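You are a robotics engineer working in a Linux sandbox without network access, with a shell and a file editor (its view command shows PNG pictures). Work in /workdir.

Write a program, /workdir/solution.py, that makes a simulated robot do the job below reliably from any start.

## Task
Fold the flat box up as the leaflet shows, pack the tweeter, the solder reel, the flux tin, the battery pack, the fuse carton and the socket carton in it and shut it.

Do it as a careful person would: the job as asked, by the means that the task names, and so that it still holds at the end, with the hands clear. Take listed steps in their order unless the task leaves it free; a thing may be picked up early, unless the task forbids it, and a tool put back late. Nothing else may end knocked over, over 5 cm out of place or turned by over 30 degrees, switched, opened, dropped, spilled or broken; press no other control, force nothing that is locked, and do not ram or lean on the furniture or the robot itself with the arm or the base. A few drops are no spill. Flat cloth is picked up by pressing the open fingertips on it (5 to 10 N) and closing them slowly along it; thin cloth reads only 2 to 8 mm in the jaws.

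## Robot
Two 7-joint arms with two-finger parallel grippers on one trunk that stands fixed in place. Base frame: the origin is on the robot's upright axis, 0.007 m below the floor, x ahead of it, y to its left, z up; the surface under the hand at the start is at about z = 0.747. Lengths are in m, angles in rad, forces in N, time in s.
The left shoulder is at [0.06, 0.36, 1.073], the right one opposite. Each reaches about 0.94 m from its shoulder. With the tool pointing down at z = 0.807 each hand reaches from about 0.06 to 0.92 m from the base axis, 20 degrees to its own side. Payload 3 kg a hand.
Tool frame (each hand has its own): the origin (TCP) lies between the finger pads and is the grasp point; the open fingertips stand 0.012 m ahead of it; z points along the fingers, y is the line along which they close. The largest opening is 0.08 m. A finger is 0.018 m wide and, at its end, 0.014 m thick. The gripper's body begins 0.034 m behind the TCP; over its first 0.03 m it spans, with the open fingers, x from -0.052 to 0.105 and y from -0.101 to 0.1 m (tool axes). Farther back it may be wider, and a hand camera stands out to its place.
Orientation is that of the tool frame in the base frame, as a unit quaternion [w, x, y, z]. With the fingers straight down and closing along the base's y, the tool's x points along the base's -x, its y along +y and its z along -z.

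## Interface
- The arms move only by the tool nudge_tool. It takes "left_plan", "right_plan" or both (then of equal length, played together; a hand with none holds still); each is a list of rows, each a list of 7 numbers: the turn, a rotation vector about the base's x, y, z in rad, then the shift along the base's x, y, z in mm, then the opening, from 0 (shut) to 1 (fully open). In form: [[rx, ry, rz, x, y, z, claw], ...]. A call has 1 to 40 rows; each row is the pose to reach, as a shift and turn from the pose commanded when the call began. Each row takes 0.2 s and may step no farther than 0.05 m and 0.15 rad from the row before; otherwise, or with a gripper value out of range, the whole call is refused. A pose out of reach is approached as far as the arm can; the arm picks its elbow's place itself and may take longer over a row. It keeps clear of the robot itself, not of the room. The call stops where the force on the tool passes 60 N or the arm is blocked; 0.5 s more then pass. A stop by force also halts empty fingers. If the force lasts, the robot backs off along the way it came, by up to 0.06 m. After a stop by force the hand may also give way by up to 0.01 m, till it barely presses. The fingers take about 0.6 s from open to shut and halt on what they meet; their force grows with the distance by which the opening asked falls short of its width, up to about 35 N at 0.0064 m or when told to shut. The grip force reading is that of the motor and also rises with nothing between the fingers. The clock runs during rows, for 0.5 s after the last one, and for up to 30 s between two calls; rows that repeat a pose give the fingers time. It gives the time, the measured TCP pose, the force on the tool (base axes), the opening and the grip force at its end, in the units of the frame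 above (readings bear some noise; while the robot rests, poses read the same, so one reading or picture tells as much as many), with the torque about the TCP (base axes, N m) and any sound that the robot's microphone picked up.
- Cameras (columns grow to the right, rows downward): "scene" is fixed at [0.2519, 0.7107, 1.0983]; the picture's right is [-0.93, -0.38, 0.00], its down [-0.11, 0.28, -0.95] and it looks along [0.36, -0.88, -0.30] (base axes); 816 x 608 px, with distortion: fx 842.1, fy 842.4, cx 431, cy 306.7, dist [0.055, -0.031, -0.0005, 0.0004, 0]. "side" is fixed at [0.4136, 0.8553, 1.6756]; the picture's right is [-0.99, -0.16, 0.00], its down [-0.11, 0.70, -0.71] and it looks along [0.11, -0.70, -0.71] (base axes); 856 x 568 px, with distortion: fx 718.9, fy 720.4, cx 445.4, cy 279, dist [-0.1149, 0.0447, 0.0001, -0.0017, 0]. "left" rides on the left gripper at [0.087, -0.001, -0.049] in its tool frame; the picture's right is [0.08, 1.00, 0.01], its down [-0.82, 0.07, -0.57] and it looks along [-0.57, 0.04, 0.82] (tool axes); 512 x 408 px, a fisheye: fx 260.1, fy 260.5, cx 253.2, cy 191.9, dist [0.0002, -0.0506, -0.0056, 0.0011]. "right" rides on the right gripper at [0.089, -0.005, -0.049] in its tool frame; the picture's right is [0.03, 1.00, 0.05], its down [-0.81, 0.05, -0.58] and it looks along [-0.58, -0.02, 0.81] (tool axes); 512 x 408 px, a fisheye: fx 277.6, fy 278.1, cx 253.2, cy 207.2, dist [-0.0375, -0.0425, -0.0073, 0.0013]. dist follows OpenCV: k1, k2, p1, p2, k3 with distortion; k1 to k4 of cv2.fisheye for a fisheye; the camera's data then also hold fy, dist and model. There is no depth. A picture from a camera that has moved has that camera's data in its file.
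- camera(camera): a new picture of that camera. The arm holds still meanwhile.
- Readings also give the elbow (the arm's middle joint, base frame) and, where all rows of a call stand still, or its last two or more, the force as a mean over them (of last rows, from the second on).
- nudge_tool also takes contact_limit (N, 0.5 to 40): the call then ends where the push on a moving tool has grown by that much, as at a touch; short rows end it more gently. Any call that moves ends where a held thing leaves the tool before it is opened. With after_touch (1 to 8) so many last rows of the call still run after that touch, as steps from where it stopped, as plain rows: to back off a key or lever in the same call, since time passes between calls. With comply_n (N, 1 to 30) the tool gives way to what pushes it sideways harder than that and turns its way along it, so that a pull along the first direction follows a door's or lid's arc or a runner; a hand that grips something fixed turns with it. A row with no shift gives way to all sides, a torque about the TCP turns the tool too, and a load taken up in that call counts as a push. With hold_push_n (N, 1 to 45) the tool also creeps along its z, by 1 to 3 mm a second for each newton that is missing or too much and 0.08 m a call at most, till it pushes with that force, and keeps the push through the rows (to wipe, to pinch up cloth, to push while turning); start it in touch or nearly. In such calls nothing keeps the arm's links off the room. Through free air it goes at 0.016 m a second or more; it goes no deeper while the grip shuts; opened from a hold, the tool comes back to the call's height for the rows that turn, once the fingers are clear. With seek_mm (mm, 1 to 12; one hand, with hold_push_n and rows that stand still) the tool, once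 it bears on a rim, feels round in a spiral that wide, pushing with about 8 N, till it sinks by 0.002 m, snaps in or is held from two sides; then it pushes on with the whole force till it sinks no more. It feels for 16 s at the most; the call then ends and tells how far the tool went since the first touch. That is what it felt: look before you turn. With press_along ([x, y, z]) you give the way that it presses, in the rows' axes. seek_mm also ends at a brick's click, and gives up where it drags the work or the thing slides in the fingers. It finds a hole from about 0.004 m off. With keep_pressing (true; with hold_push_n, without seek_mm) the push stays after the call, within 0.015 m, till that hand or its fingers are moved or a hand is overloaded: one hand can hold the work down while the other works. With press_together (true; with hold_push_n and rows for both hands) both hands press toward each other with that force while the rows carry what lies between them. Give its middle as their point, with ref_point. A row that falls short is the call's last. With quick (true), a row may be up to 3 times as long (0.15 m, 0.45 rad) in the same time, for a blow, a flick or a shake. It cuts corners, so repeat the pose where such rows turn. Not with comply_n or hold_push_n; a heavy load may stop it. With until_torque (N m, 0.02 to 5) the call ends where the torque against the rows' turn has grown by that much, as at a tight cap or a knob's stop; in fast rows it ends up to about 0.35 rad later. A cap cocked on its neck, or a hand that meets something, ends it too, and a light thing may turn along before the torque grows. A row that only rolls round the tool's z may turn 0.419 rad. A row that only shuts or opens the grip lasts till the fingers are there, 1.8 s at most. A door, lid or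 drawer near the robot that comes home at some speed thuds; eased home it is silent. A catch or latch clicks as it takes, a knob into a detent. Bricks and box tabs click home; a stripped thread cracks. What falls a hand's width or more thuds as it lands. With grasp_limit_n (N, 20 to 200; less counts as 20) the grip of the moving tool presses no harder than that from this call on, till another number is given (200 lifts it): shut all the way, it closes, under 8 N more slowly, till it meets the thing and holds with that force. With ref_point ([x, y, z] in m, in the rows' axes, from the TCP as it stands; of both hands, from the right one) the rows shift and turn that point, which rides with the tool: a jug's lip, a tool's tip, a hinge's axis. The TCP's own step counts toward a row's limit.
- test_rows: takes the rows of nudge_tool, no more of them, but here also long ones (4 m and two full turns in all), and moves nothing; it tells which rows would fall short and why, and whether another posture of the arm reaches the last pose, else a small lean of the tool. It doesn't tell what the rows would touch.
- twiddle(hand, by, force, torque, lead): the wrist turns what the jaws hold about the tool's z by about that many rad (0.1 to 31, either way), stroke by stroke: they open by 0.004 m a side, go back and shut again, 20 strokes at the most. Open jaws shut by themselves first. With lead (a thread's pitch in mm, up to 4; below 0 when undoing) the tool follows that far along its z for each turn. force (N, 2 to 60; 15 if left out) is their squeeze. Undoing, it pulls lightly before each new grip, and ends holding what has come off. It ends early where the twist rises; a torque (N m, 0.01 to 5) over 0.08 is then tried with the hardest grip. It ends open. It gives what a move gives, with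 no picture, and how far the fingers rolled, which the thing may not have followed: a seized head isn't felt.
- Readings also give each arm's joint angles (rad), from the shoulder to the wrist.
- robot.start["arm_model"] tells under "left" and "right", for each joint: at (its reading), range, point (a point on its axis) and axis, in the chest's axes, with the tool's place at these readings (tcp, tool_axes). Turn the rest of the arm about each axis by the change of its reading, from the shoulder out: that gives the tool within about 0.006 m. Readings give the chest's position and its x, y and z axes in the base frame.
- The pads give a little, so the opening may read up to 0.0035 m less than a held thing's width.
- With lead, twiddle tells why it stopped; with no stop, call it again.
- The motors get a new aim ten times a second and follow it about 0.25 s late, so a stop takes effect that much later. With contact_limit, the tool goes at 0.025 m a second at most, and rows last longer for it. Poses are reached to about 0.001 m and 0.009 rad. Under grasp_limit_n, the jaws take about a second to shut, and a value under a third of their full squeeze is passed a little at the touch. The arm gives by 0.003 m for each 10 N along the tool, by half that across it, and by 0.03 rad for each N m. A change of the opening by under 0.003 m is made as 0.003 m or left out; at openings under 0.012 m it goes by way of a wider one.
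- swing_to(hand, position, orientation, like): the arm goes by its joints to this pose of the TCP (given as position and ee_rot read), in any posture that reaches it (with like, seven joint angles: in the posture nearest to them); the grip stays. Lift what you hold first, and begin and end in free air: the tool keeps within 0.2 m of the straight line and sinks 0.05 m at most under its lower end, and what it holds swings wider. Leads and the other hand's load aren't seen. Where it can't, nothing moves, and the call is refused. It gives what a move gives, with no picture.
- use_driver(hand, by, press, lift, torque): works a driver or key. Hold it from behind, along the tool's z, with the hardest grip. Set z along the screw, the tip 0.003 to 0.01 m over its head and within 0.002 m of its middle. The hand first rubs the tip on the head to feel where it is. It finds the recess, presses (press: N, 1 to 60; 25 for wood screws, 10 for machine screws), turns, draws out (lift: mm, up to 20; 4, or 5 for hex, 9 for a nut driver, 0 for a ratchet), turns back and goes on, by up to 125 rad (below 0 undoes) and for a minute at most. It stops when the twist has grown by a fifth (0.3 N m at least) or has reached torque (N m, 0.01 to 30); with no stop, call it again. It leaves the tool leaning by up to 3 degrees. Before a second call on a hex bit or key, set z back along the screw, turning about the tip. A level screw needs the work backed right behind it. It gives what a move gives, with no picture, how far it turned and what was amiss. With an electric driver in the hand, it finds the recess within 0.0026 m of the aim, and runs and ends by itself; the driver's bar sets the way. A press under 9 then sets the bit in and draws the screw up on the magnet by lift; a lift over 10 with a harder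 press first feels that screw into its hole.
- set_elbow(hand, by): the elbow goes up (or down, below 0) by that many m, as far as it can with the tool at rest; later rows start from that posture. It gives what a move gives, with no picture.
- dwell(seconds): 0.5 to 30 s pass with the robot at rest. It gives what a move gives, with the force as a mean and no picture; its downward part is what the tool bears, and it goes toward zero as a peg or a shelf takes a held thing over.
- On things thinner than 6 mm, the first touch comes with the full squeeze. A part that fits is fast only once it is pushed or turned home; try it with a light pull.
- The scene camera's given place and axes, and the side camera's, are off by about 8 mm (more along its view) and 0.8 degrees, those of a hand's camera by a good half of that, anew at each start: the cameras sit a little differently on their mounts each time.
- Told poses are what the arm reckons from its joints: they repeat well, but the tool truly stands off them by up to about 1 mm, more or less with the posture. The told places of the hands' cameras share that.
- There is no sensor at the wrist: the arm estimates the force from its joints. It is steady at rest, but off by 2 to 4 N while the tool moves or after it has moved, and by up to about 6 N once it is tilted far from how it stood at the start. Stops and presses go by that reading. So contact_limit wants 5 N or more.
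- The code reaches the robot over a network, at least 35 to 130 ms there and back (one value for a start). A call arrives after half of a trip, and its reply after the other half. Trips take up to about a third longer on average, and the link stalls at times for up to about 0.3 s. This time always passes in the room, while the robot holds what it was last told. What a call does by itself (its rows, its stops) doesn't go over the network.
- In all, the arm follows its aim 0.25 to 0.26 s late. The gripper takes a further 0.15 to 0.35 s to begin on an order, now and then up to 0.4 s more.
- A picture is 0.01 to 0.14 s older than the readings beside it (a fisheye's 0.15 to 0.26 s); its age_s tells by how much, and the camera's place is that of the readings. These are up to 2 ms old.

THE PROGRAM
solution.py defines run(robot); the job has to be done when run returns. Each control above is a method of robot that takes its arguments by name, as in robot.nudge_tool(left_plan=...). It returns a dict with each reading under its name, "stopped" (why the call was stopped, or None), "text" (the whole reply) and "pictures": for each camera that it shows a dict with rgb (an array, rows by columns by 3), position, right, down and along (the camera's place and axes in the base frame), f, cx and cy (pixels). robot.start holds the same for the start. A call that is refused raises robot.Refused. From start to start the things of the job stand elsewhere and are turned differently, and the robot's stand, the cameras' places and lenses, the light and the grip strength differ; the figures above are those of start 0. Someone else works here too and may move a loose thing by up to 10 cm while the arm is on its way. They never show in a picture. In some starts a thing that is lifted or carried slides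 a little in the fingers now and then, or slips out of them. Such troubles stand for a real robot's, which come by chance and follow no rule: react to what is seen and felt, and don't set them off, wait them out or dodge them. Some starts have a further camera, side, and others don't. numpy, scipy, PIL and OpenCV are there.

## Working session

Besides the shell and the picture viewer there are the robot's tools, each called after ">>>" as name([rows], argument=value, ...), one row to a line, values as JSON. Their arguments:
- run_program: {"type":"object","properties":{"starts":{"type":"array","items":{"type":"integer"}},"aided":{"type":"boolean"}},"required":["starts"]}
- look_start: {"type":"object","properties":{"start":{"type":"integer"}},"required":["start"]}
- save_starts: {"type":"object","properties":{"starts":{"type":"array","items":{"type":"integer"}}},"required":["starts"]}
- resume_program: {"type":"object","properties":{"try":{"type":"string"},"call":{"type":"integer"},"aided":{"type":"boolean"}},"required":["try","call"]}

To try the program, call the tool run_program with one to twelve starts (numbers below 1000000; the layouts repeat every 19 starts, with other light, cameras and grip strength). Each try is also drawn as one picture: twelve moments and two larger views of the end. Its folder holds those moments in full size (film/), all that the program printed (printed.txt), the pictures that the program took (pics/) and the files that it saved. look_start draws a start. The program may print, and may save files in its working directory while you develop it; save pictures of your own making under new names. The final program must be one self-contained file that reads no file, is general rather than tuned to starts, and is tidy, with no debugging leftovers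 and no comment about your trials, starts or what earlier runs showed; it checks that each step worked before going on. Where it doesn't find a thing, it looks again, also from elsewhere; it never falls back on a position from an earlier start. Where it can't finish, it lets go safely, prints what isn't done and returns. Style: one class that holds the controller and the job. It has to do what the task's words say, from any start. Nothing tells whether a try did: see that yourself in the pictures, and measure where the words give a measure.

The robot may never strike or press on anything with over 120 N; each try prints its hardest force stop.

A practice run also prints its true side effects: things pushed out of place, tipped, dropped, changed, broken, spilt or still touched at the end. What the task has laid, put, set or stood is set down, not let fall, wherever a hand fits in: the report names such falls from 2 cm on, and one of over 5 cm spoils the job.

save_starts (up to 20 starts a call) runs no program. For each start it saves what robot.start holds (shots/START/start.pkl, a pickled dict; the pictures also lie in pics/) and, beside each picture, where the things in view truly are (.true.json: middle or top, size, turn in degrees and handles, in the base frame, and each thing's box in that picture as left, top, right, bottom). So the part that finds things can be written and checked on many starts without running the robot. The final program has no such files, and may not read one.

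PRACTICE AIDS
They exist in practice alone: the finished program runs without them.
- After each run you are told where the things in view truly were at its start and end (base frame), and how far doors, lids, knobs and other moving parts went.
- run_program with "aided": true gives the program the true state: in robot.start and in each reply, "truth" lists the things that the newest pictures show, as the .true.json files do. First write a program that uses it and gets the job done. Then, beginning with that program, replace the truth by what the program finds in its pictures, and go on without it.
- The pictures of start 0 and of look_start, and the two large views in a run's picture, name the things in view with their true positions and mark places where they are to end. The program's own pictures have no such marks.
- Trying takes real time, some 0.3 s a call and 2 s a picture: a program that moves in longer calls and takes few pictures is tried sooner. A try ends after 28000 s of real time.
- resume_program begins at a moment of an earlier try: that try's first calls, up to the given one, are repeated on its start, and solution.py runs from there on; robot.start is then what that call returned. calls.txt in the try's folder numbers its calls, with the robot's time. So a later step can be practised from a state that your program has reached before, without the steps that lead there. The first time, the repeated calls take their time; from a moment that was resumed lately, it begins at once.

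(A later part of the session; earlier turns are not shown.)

```bash
cd /workdir/dev; ls; wc -l geo.py job.py; sed -n 1,480p job.py
```

```text
F
L
R
S
__pycache__
a.png
b.png
build.py
cam.py
cfg.py
cg.py
cv.py
drift.py
driver.py
ed.py
evp.py
ex.py
ex2.py
ex_latch.py
fake.py
fp.py
geo.py
geo_ctx11a.py
hv.py
hv2.py
iv.py
jj.py
jl.py
job.py
job_ctx10a.py
job_ctx11.py
job_ctx11a.py
job_ctx13.py
job_ctx14.py
job_ctx6.py
job_ctx8a.py
job_ctx9a.py
kin.py
lib.py
m_scene.png
meet.pkl
mont.py
mv.py
p.sh
pair.py
pv.py
q.py
sh.py
steps.py
summ.py
surveys.txt
sv.py
t.py
tr.py
tv.py
wl.py
wrap.py
  435 geo.py
  996 job.py
 1431 total
from geo import *


# ---------------------------------------------------------------- poses of a hand
# A pose is (the place between the fingertips, the tool's axes, the opening).

TIP, WRIST = 12, 220  # from the fingertips to the TCP and to the wrist
FINGER = 13.5  # from a finger's pad to its back
NARROW, WIDE = 22, 80
SHOULDERS = {'left': np.array([60, 360, 0]), 'right': np.array([60, -360, 0])}
ELBOW_Y = {'left': 480, 'right': -340}

# sway and twist of a finger whose corners take turns to bite an edge and to raise it
WALK = [(0, 10), (10, 10), (10, 0), (10, -10), (-10, -10), (-10, 0), (-10, 10), (0, 10)]


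def facing(heading, lean_x=0, lean_y=0):
    """Tool axes with the fingers down: where the camera's side heads, and how the hand leans toward x and y."""
    return turn(Y, lean_x) @ turn(X, -lean_y) @ turn(Z, heading) @ np.diag([1.0, -1, -1])


def pose_to_base(frame, pose):
    tip, tool, gap = pose
    axes = axes_of(frame)
    return to_base(frame, tip), axes @ tool * [1, np.linalg.det(axes), 1], gap


def shifted(pose, by):
    return pose[0] + by, *pose[1:]


def raised(pose, by):
    return shifted(pose, by * Z)


def opened(pose, gap):
    return *pose[:2], gap


def turn_between(a, b):
    return Rotation.from_matrix(b[1] @ a[1].T).as_rotvec()


def blend(a, b, share):
    return a[0] + (b[0] - a[0]) * share, turn(turn_between(a, b), np.degrees(share)) @ a[1], a[2] + (b[2] - a[2]) * share


def tcp_of(pose):
    return pose[0] - TIP * pose[1][:, 2]


def elbow_drift(a, b):
    """How far the right elbow may swing out while its hand goes from one pose to another."""
    x, y, z = b[0] - a[0] - WRIST * (b[1] - a[1])[:, 2]
    return np.linalg.norm([.2 * x, .9 * min(y, 0), .4 * z]) + 35 * np.linalg.norm(turn_between(a, b))


def pusher(heading, through=(0, 0, 0), finger=1, usual_sway=0):
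    """Poses that set one finger's back against the box, by its distance out from a point and its height."""
    upright = facing(heading)
    along, inward = upright[:, 0], finger * upright[:, 1]

    def pose(out, z, gap=WIDE, lean=0, sway=usual_sway, twist=0):
        tool = turn(np.cross(along, inward), twist) @ turn(np.cross(Z, inward), lean) @ turn(np.cross(along, Z), sway) @ upright
        return through - out * inward + z * Z - finger * (FINGER + gap / 2) * tool[:, 1], tool, gap

    return pose


def on_face(crease, radius, angle):
    """Distance out and height of a point on the outer face of a panel that is folded by this angle."""
    return crease + radius * cosd(angle) + CARD / 2 * sind(angle), radius * sind(angle) + CARD / 2 * (1 - cosd(angle))


def on_lid(back, lid, along, inside):
    """y and z of a point that rides on the lid."""
    slope = back + lid
    return (81.5 + 45 * cosd(back) + along * cosd(slope) - inside * sind(slope),
            CARD / 2 + 45 * sind(back) + along * sind(slope) + inside * cosd(slope))


def on_front_wall(tilt=0):
    """A grip on the front wall that tilts the box over its front edge."""
    return -83 * Y + turn(X, tilt) @ [0, 5, 22], turn(X, tilt) @ facing(0), 0


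def pushing(y, z, lean, x=0):
    """The fingertips push along y at this place, while the hand leans away."""
    tool = facing(90 * np.sign(lean), 0, lean)
    return np.array([x, y, z]) + 9 * tool[:, 0], tool, WIDE


def at_lid_end(slope, length, depth):
    """A finger bears the lid's end at this slope. It must not drag downward, which would bend the lid and not the back wall."""
    lid, slant = np.interp(slope, (0, 60, 117), (0, 24, 35)), min(18, 90 - slope)
    y, z = on_lid(slope - lid, lid, length, -CARD / 2)
    return pushing(y - 3 - depth * sind(slant), max(z - depth * cosd(slant), 10), 18, -100)


def at_near_wing(out, back, lid):
    """A finger's back holds the near wing in."""
    tool = turn(Z, -20) @ facing(-90, np.interp(back + lid, (100, 150), (25, 16)))
    return np.array([out, *on_lid(back, lid, 122, 20)]) - tool @ [9, FINGER + WIDE / 2, 0], tool, WIDE


def astride_far_wing(out, back, lid, along=122, slant=15):
    """One pad holds the far wing in, while the other fingertip bears on the lid."""
    rise = min(90, 180 - back - lid)
    across = np.array([cosd(slant), sind(slant) * sind(rise), sind(slant) * cosd(rise)])
    down = unit(across * across[2] - Z)
    tool = np.column_stack([np.cross(across, down), across, down])
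    bearing = np.array([WIDE * cosd(slant) - out, *on_lid(back, lid, along, -CARD / 2)])
    return bearing + tool @ [9, -WIDE / 2, 0], tool, WIDE


def on_top(lid, along=55):
    """A fingertip holds the lid down at this bend."""
    return astride_far_wing(105, 90, lid, along, 0)


def room(obstacles, pose):
    """How far the hand stays from the obstacles, which are given by points on their tops."""
    tip, tool, gap = pose
    near = obstacles[(apart(obstacles, tip) < 180) & (obstacles[:, 2] > tip[2] - .5)]
    points = (np.concatenate([np.minimum(near, [np.inf, np.inf, tip[2] + up]) for up in (15, 55, 130)]) - tip) @ tool
    points[:, 1] = abs(points[:, 1])
    blocks = [((-9, gap / 2, -46), (9, gap / 2 + FINGER, 0)), ((-10, gap / 2, -46), (10, gap / 2 + 28, -28)),
              ((-32, 0, -300), (32, 101, -46)), ((-55, 0, -300), (114, 35, -46))]
    beyond = np.array([np.maximum(low - points, points - high) for low, high in blocks])
    return np.min(np.linalg.norm(beyond.clip(0), axis=2) + beyond.max(2).clip(None, 0), initial=99)


def arm_points(model, joints):
    """Three points that ride on the tool, and the elbow, for these joint angles."""
    points = np.array(model['tcp']) + np.eye(3) / 5
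    for k in range(6, -1, -1):
        pivot = np.array(model['point'][k])
        points = (np.array([*points, *[pivot] * (k == 3)]) - pivot) @ turn(model['axis'][k], np.degrees(joints[k] - model['at'][k])).T + pivot
    return 1000 * points


def from_shoulder(hand, points):
    """How far these points lie from a shoulder, seen from above, and the heading back to it."""
    x, y, _ = np.moveaxis(SHOULDERS[hand] - points[..., :3], -1, 0)
    return np.hypot(x, y), np.degrees(np.arctan2(y, x))


def rim_of(frame, size):
    """Points round the top of a part, which is a disc where its length and width agree."""
    ring = np.array([[cosd(a), sind(a), 2] for a in range(0, 360, 15)])
    if size[0] != size[1]:
        ring[:, :2] /= abs(ring[:, :2]).max(1, keepdims=True)
    return to_base(frame, ring * size / 2)


# half width, least y and greatest y of the room that box and fingers need on the bench, and the hands above it
MOVING_ZONES = [(145, -180, 322), (15, -234, 376)]
FOLDING_ZONES = MOVING_ZONES + [(200, -50, 50), (190, 170, 270), (47, 300, 380)], [(272, -70, 70), (260, 150, 290), (60, -330, 470)]
SHUTTING_ZONES = [(150, -90, 330)], [(200, -150, 420)]


def within(zones, frame, points, margin):
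    x, y, _ = np.moveaxis(to_frame(frame, points), -1, 0)
    return np.any([np.hypot(np.maximum(abs(x) - half, 0), y - np.clip(y, low, high)) < margin
                   for half, low, high in zones], axis=0)


# the angles between which creases come to rest
UPRIGHT = dict.fromkeys(('side+', 'side-'), (68, 100))
LATCHED = dict.fromkeys(('front', 'top', 'inner', 'side+', 'side-', 'front ear+', 'front ear-'), (80, 100))
SHUT = dict.fromkeys(('back', 'lid', 'flap', 'wing+', 'wing-'), (80, 100))

ATTEMPTS = 7
IN_REACH = np.array([600, 0, 740, 180.0])  # the middle of the region that is searched for the blank
TIGHT_BENCH = np.array([300, -500, 740, 180.0])  # till the bench is seen, the wall at its end is taken to be close
ROUGH_SIZE = np.array([56, 56, 23])  # holds any part, however it is turned
# where each part is to lie in the box, and the heading that keeps the fingers clear of the ears there
SLOTS = {'tweeter': (0, 42, 0), 'solder reel': (-50, 40, -35), 'flux tin': (50, 40, 35),
         'battery pack': (0, -22, 0), 'fuse carton': (59, -22, 0), 'socket carton': (-59, -22, 0)}


class Job:
    """Folds the box, packs it and shuts it. Lengths are in mm and angles in degrees.

    In the box's frame, y points to the lid and x to the robot. The fore hand is the one at the front wall,
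    the aft hand the one at the lid. A step that goes wrong raises RuntimeError.
    """

    def __init__(self, robot):
        self.robot, self.reply, self.arms = robot, robot.start, robot.start['arm_model']
        self.aim = {hand: self.measured(hand) for hand in HANDS}
        self.clicks, self.lid_height, self.loose = 0, np.inf, tuple(PARTS)
        self.made = self.hindered = False
        self.seats = {hand: np.zeros(6) for hand in HANDS}
        self.whites = {hand: np.ones(3) for hand in HANDS}
        self.fore, self.aft = HANDS
        self.box, self.bench = IN_REACH.copy(), TIGHT_BENCH
        self.station = self.wood = self.heights = None
        self.angles = dict.fromkeys(PANELS, 0.0)
        self.views, self.balked, self.parts, self.at_hand = [], [], {}, {}

    # ------------------------------------------------------------ controller

    def measured(self, hand):
        w, *xyz = self.reply[hand + '_ee_rot']
        tool = Rotation.from_quat([*xyz, w]).as_matrix()
        return 1000 * np.array(self.reply[hand + '_position']) + TIP * tool[:, 2], tool, 1000 * self.reply[hand + '_finger_gap']

    def move(self, ways, step=40, **options):
        """Takes the hands, in time with each other, through their poses in the base frame; step is a row's length."""
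        rows, last, self.views = [], self.aim, []
        for k in range(max(map(len, ways.values()))):
            goal = {hand: way[min(k, len(way) - 1)] for hand, way in ways.items()}
            count = max(max(np.linalg.norm(goal[hand][0] - last[hand][0]) / step,
                            np.linalg.norm(turn_between(last[hand], goal[hand])) / .145) for hand in ways)
            rows += [{hand: blend(last[hand], goal[hand], share) for hand in ways}
                     for share in np.linspace(0, 1, int(count - 1e-6) + 2)[1:]]
            last = goal
        while rows:
            count = self.safe_count(rows[:40])
            part, rows = rows[:count], rows[count:]
            plans = {hand + '_plan': [np.r_[turn_between(self.aim[hand], row[hand]), tcp_of(row[hand]) - tcp_of(self.aim[hand]),
                                            np.clip(row[hand][2] / WIDE, 0, 1)].tolist() for row in part] for hand in ways}
            self.reply = self.robot.nudge_tool(**plans, **options)
            self.aim.update(part[-1])
            self.clicks += sum(line.count('click') for line in self.reply['text'].splitlines() if line.startswith('heard'))
            if self.reply['stopped'] or 'out of reach' in self.reply['text']:
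                self.aim = {hand: opened(self.measured(hand), self.aim[hand][2]) for hand in HANDS}
                raise RuntimeError(self.reply['stopped'] or 'out of reach')

    def work(self, ways, step=40, **options):
        """As move, with the poses in the box's frame."""
        self.move({hand: [pose_to_base(self.box, pose) for pose in way] for hand, way in ways.items()}, step, **options)

    def off_wall(self, elbow):
        return -to_frame(self.bench, elbow)[1]

    def elbow_room(self):
        return self.off_wall(1000 * np.array(self.reply['right_elbow']))

    def safe_count(self, rows):
        """How many of these rows can be played before the right elbow, which drifts as its hand moves, may near the wall."""
        drifts = np.maximum.accumulate([elbow_drift(self.aim['right'], row.get('right', self.aim['right'])) for row in rows])
        if drifts[-1] > max(self.elbow_room() - 140, 5) and self.elbow_room() < 175:
            self.tuck_elbow('right', .05)
        return max(1, np.sum(drifts <= max(self.elbow_room() - 140, 5)))

    def lower(self, poses):
        """Lowers the hands to their poses, feeling for anything in the way."""
        self.move({hand: [raised(pose, 28)] for hand, pose in poses.items()}, 11)
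        self.move({hand: [pose] for hand, pose in poses.items()}, 5, contact_limit=12)

    def hover(self, poses):
        """Brings the hands over their poses, clear of the work."""
        self.move({hand: [raised(pose, self.box[2] + 95 - pose[0][2])] for hand, pose in poses.items()})
        for hand in poses:
            self.tuck_elbow(hand)

    def come_down(self, poses):
        """Brings the hands from above to these poses in the box's frame."""
        poses = {hand: pose_to_base(self.box, pose) for hand, pose in poses.items()}
        self.hover(poses)
        self.hindered = True
        self.lower(poses)
        self.hindered = False

    def rise(self):
        """Lets go and lifts both hands straight up, clear of the work."""
        self.move({hand: [raised(opened(pose, min(self.measured(hand)[2] + 10, WIDE)), by)
                          for by in (0, 0, 0, max(self.box[2] + 110 - pose[0][2], 0))]
                   for hand, pose in self.aim.items()}, 12, grasp_limit_n=200)

    def part_hands(self, along, *shifts):
        """Frees what is clamped between the fore hand and the aft hand."""
        self.move({hand: [shifted(self.aim[hand], by * along)] for hand, by in zip((self.fore, self.aft), shifts)}, 8)

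    def spread(self, hand):
        self.move({hand: [opened(self.aim[hand], WIDE)] * 6})

    def tuck_elbow(self, hand, tolerance=.3):
        """In free air, brings an elbow back to where it keeps off the other arm and the wall; in stages, lest the hand stray."""
        def misfit(angles):
            *points, elbow = arm_points(self.arms[hand], angles)
            return np.r_[(points - held).ravel(), (angles - plain)[:5:2],
                         (elbow[1] - ELBOW_Y[hand]) / 100, min(self.off_wall(elbow) - 200, 0) / 30]

        joints = np.array(self.reply[hand + '_joint angles'])
        held, plain = arm_points(self.arms[hand], joints)[:3], np.array([.2, .4, .1, 2.2, 0, .6, joints[6]])
        goal = least_squares(misfit, plain, ftol=1e-3).x
        *xyz, w = Rotation.from_matrix(self.aim[hand][1]).as_quat().tolist()
        for like in np.linspace(joints, goal, int((abs(goal - joints).max() - tolerance) / .45 + 2))[1:]:
            self.reply = self.robot.swing_to(hand=hand, position=(tcp_of(self.aim[hand]) / 1000).tolist(),
                                             orientation=[w, *xyz], like=like.tolist())

    def load(self):
        """How hard the hands bear down."""
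        return sum(self.reply[hand + '_contact_force'][2] for hand in HANDS)

    def wait(self, seconds):
        self.reply = self.robot.dwell(seconds=seconds)

    def achieve(self, task, step, *arguments):
        """Repeats a step, which looks before it acts, till it finds that nothing is left for it to do."""
        for _ in range(ATTEMPTS):
            try:
                if step(*arguments):
                    return
            except (RuntimeError, ValueError, self.robot.Refused) as setback:
                print(f'Setback in {task}: {setback}')
                self.back_off()
        raise TimeoutError(task)

    def back_off(self):
        with suppress(RuntimeError, self.robot.Refused):
            self.rise()
        for hand in HANDS:
            with suppress(self.robot.Refused):
                self.tuck_elbow(hand)

    def look_from(self, poses):
        self.move({hand: [pose] * 3 for hand, pose in poses.items()})
        views = []
        for hand in poses:
            pose = self.measured(hand)
            picture = self.robot.camera(camera=hand)['pictures'][hand]
            views.append({**make_view(picture, tcp_of(pose), *pose[1:], self.seats[hand]), 'white': self.whites[hand]})
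        for hand in poses:
            self.tuck_elbow(hand)
        return views

    # ------------------------------------------------------------ finding things

    def look_around(self, ahead=0):
        views = []
        for x, ys, z, heading, tilt in ((450, (400, -300), 1070, 0, 15), (600, (270, -270), 1050, 25, 20), (520, (170, -170), 1020, -65, 5)):
            views += self.look_from({hand: (np.array([x + ahead, y, z]), turn(Z, np.sign(y) * heading) @ facing(180, tilt), WIDE)
                                     for hand, y in zip(HANDS, ys)})
        return views

    def gauge_height(self):
        """Feels for the blank's top with both hands."""
        heights = []
        poses = {self.fore: (np.array([0, -115, 14]), facing(0), 0), self.aft: (np.array([-60, 200, 14]), facing(0), 0)}
        self.come_down(poses)
        for depth in range(3, 34, 3):
            self.work({hand: [raised(pose, -depth)] for hand, pose in poses.items()})
            for hand in list(poses):
                if self.measured(hand)[0][2] > self.aim[hand][0][2] + 2.5:
                    heights.append(self.measured(hand)[0][2] - CARD)
                    del poses[hand]
            if not poses:
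                self.box[2] = np.mean(heights)
                return self.rise()
        raise RuntimeError('the blank was not felt')

    def survey(self):
        """Finds the blank, which also serves to calibrate the cameras, charts the bench and finds the parts."""
        views = self.look_around()
        self.box = find_box(views[2:], IN_REACH, self.angles, (220, 300), np.arange(-90, 270, 6))
        self.box = fit_box(views, self.box, self.angles, calibrate=True)[0]
        if agreement(views, self.box, self.angles) < .75:
            raise RuntimeError('the flat box was not found')
        self.fore, self.aft = HANDS if cosd(self.box[3]) < 0 else HANDS[::-1]
        self.gauge_height()
        self.box = fit_box(views, self.box, self.angles, calibrate=True, level=False, reaches=(6, 4, 3))[0]
        card = to_base(self.box, lattice(np.linspace(-80, 80, 9), np.linspace(-160, 260, 20), [CARD])[:, :, 0])
        for k, hand in enumerate(HANDS):
            self.whites[hand][:] = np.nanmedian([sample(view['rgb'], project(view, card)) for view in views[k::2]], axis=(0, 1, 2))
        self.wood, self.bench, self.heights = chart_bench(views, self.box)
        self.spot_parts(views)
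        self.sight_all()
        self.station = self.work_place()
        return True

    def spot_parts(self, views, ruled_out=()):
        """Notes the rough places of the parts that are not known exactly."""
        free = (morph(self.heights >= TALL, cv2.MORPH_DILATE, 9) == 0) & (to_frame(self.bench, CELLS)[..., 0] < -10)
        free &= (CELLS[..., 0] < 960) & (abs(CELLS[..., 1]) < 620)
        for place in ruled_out:
            free &= apart(CELLS, place) > 30
        for name, place in find_parts(views, self.wood, free, self.box[2]).items():
            if name not in self.parts or self.parts[name][1] is ROUGH_SIZE:
                self.parts[name] = np.r_[place, 180], ROUGH_SIZE

    def inspect(self):
        """Looks at the box from both ends, for its place and for how far the fold at hand has got."""
        self.views = views = self.views or self.look_from(
            {self.fore: pose_to_base(self.box, ((min(20, self.box[0] - 495), -140, 220), facing(-60), WIDE)),
             self.aft: pose_to_base(self.box, ((-45, 240, 240), facing(95), WIDE))})
        shapes = [{**self.angles, **{name: (1 - share) * self.angles[name] + share * np.mean(span) for name, span in self.at_hand.items()}}
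                  for share in ((0, .5, .8, 1) if self.at_hand else (0,))]
        loose = list({*self.at_hand, *['lid'] * bool(self.angles['lid'])})
        for search in (False, True):
            frames = [find_box(views, self.box, shape, (128, 128), np.arange(-48, 49, 6)) if search else self.box for shape in shapes]
            for _ in range(2):
                frame, angles = max((fit_box(views, *guess, loose) for guess in zip(frames, shapes)), key=lambda fit: support(views, *fit).sum())
                frames = [frame] * len(shapes)
            if agreement(views, frame, angles) > (.5 if search else .75):
                self.box, self.angles = frame, angles
                return
        raise RuntimeError('the box was not found')

    def close_up(self, hand, place):
        """Looks down on this place from close by, with the other hand out of the way."""
        def over(point):
            reach, home = from_shoulder(hand, point)
            x, y, _ = to_frame(self.bench, SHOULDERS[hand] - turn(Z, home)[:, 0] * np.clip(reach + 20, 300, 785))
            return to_base(self.bench, [x, min(y, -135), 130]), facing(home), WIDE

        other = HANDS[hand == 'left']
        self.move({other: [(SHOULDERS[other] * .95 + [380, 0, self.box[2] + 250], facing(180), WIDE)], hand: [over(self.aim[hand][0])]})
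        return self.look_from({hand: over(place)})[0]

    def refit(self, view, name, span):
        """Updates a part's frame and size, if it shows in this picture within the span of where it was."""
        others = [place for other, (place, _) in self.parts.items() if other != name]
        found = fit_part(view, name, self.parts[name][0], self.wood, others, span)
        if found:
            self.parts[name] = found
        return bool(found)

    def sight(self, name):
        """Finds a part exactly, and its neighbours: where it was, else in the box, else anywhere. Returns the hand that is over it.

        Two views have to agree on its place, which they do not for a likeness of it that stands higher.
        """
        tried, guesses = [], [self.box]
        for k in range(10):
            if name not in self.parts and guesses:
                self.parts[name] = guesses.pop(), ROUGH_SIZE
            if name not in self.parts:
                self.spot_parts(self.look_around(k % 3 * 60), tried)
            if name not in self.parts:
                continue
            place, size = self.parts[name]
            hand = HANDS[int(place[1] < 0)]
            view = self.close_up(hand, place)
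            tried.append(place)
            if not self.refit(view, name, 135):
                del self.parts[name]
                continue
            self.heights[(apart(CELLS, place) < 48) & (self.heights < TALL)] = 0
            if apart(self.parts[name][0], place) < (25 if size is ROUGH_SIZE else 10):
                for other, (at, _) in self.parts.items():
                    if other != name and apart(at, place) < 110:
                        self.refit(view, other, 55)
                return hand
        raise RuntimeError(f'the {name} was not found')

    def sight_all(self):
        for name in self.loose:
            self.achieve(f'finding the {name}', self.sight, name)
        self.hindered = False

    def take(self, hand, name):
        """Grips a part where there is most room. Returns whether that grip is fit for packing."""
        place, size = self.parts[name]
        breadth = np.median(size)  # a part on its side is hard to tell from one that lies flat
        reach, home = from_shoulder(hand, place)
        stretch = np.interp(reach, (255, 300, 790, 830, 862), (-14, 0, 0, 11, 24))
        tip, obstacles, grips = place[:3] + 6 * Z, self.obstacles(name), []
        for by, slack in product(range(0, 360, 10 if size[0] == size[1] else 90), (22, 12)):
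            swivel, width = abs((place[3] + by - home + 180) % 360 - 180), size[0] if by % 180 else breadth
            for lean in [stretch / cosd(swivel)] * bool(swivel < 50) if stretch else (0, -15, 15) * bool(swivel < 110):
                heading, short = turn(Z, place[3] + by), np.interp(lean, (24, 28), (0, 11))
                grip, fit = (tip + short * heading[:, 0], heading @ facing(0, min(lean, 24)), width + slack), not lean and width <= breadth
                balked = sum(np.linalg.norm(tip - other[0]) < 15 and np.linalg.norm(turn_between(grip, other) * [3, 3, 1]) < .6
                             for other in self.balked)
                merit = min(room(obstacles, grip), 12) + slack / 5 - swivel / 50 - abs(lean) / 9 + 7 * fit - 15 * balked
                grips.append((merit, width, grip, fit))
        _, width, grip, fit = max(grips, key=lambda entry: entry[0])
        self.balked.append(grip)
        self.hover({hand: grip})
        self.lower({hand: grip})
        self.balked.pop()
        if 'carton' in name:
            self.close_gently(hand, width)
        else:
            self.move({hand: [opened(grip, 0)] * 3}, grasp_limit_n=20)
        if not min(size) - 8 < self.measured(hand)[2] < width + 6:
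```

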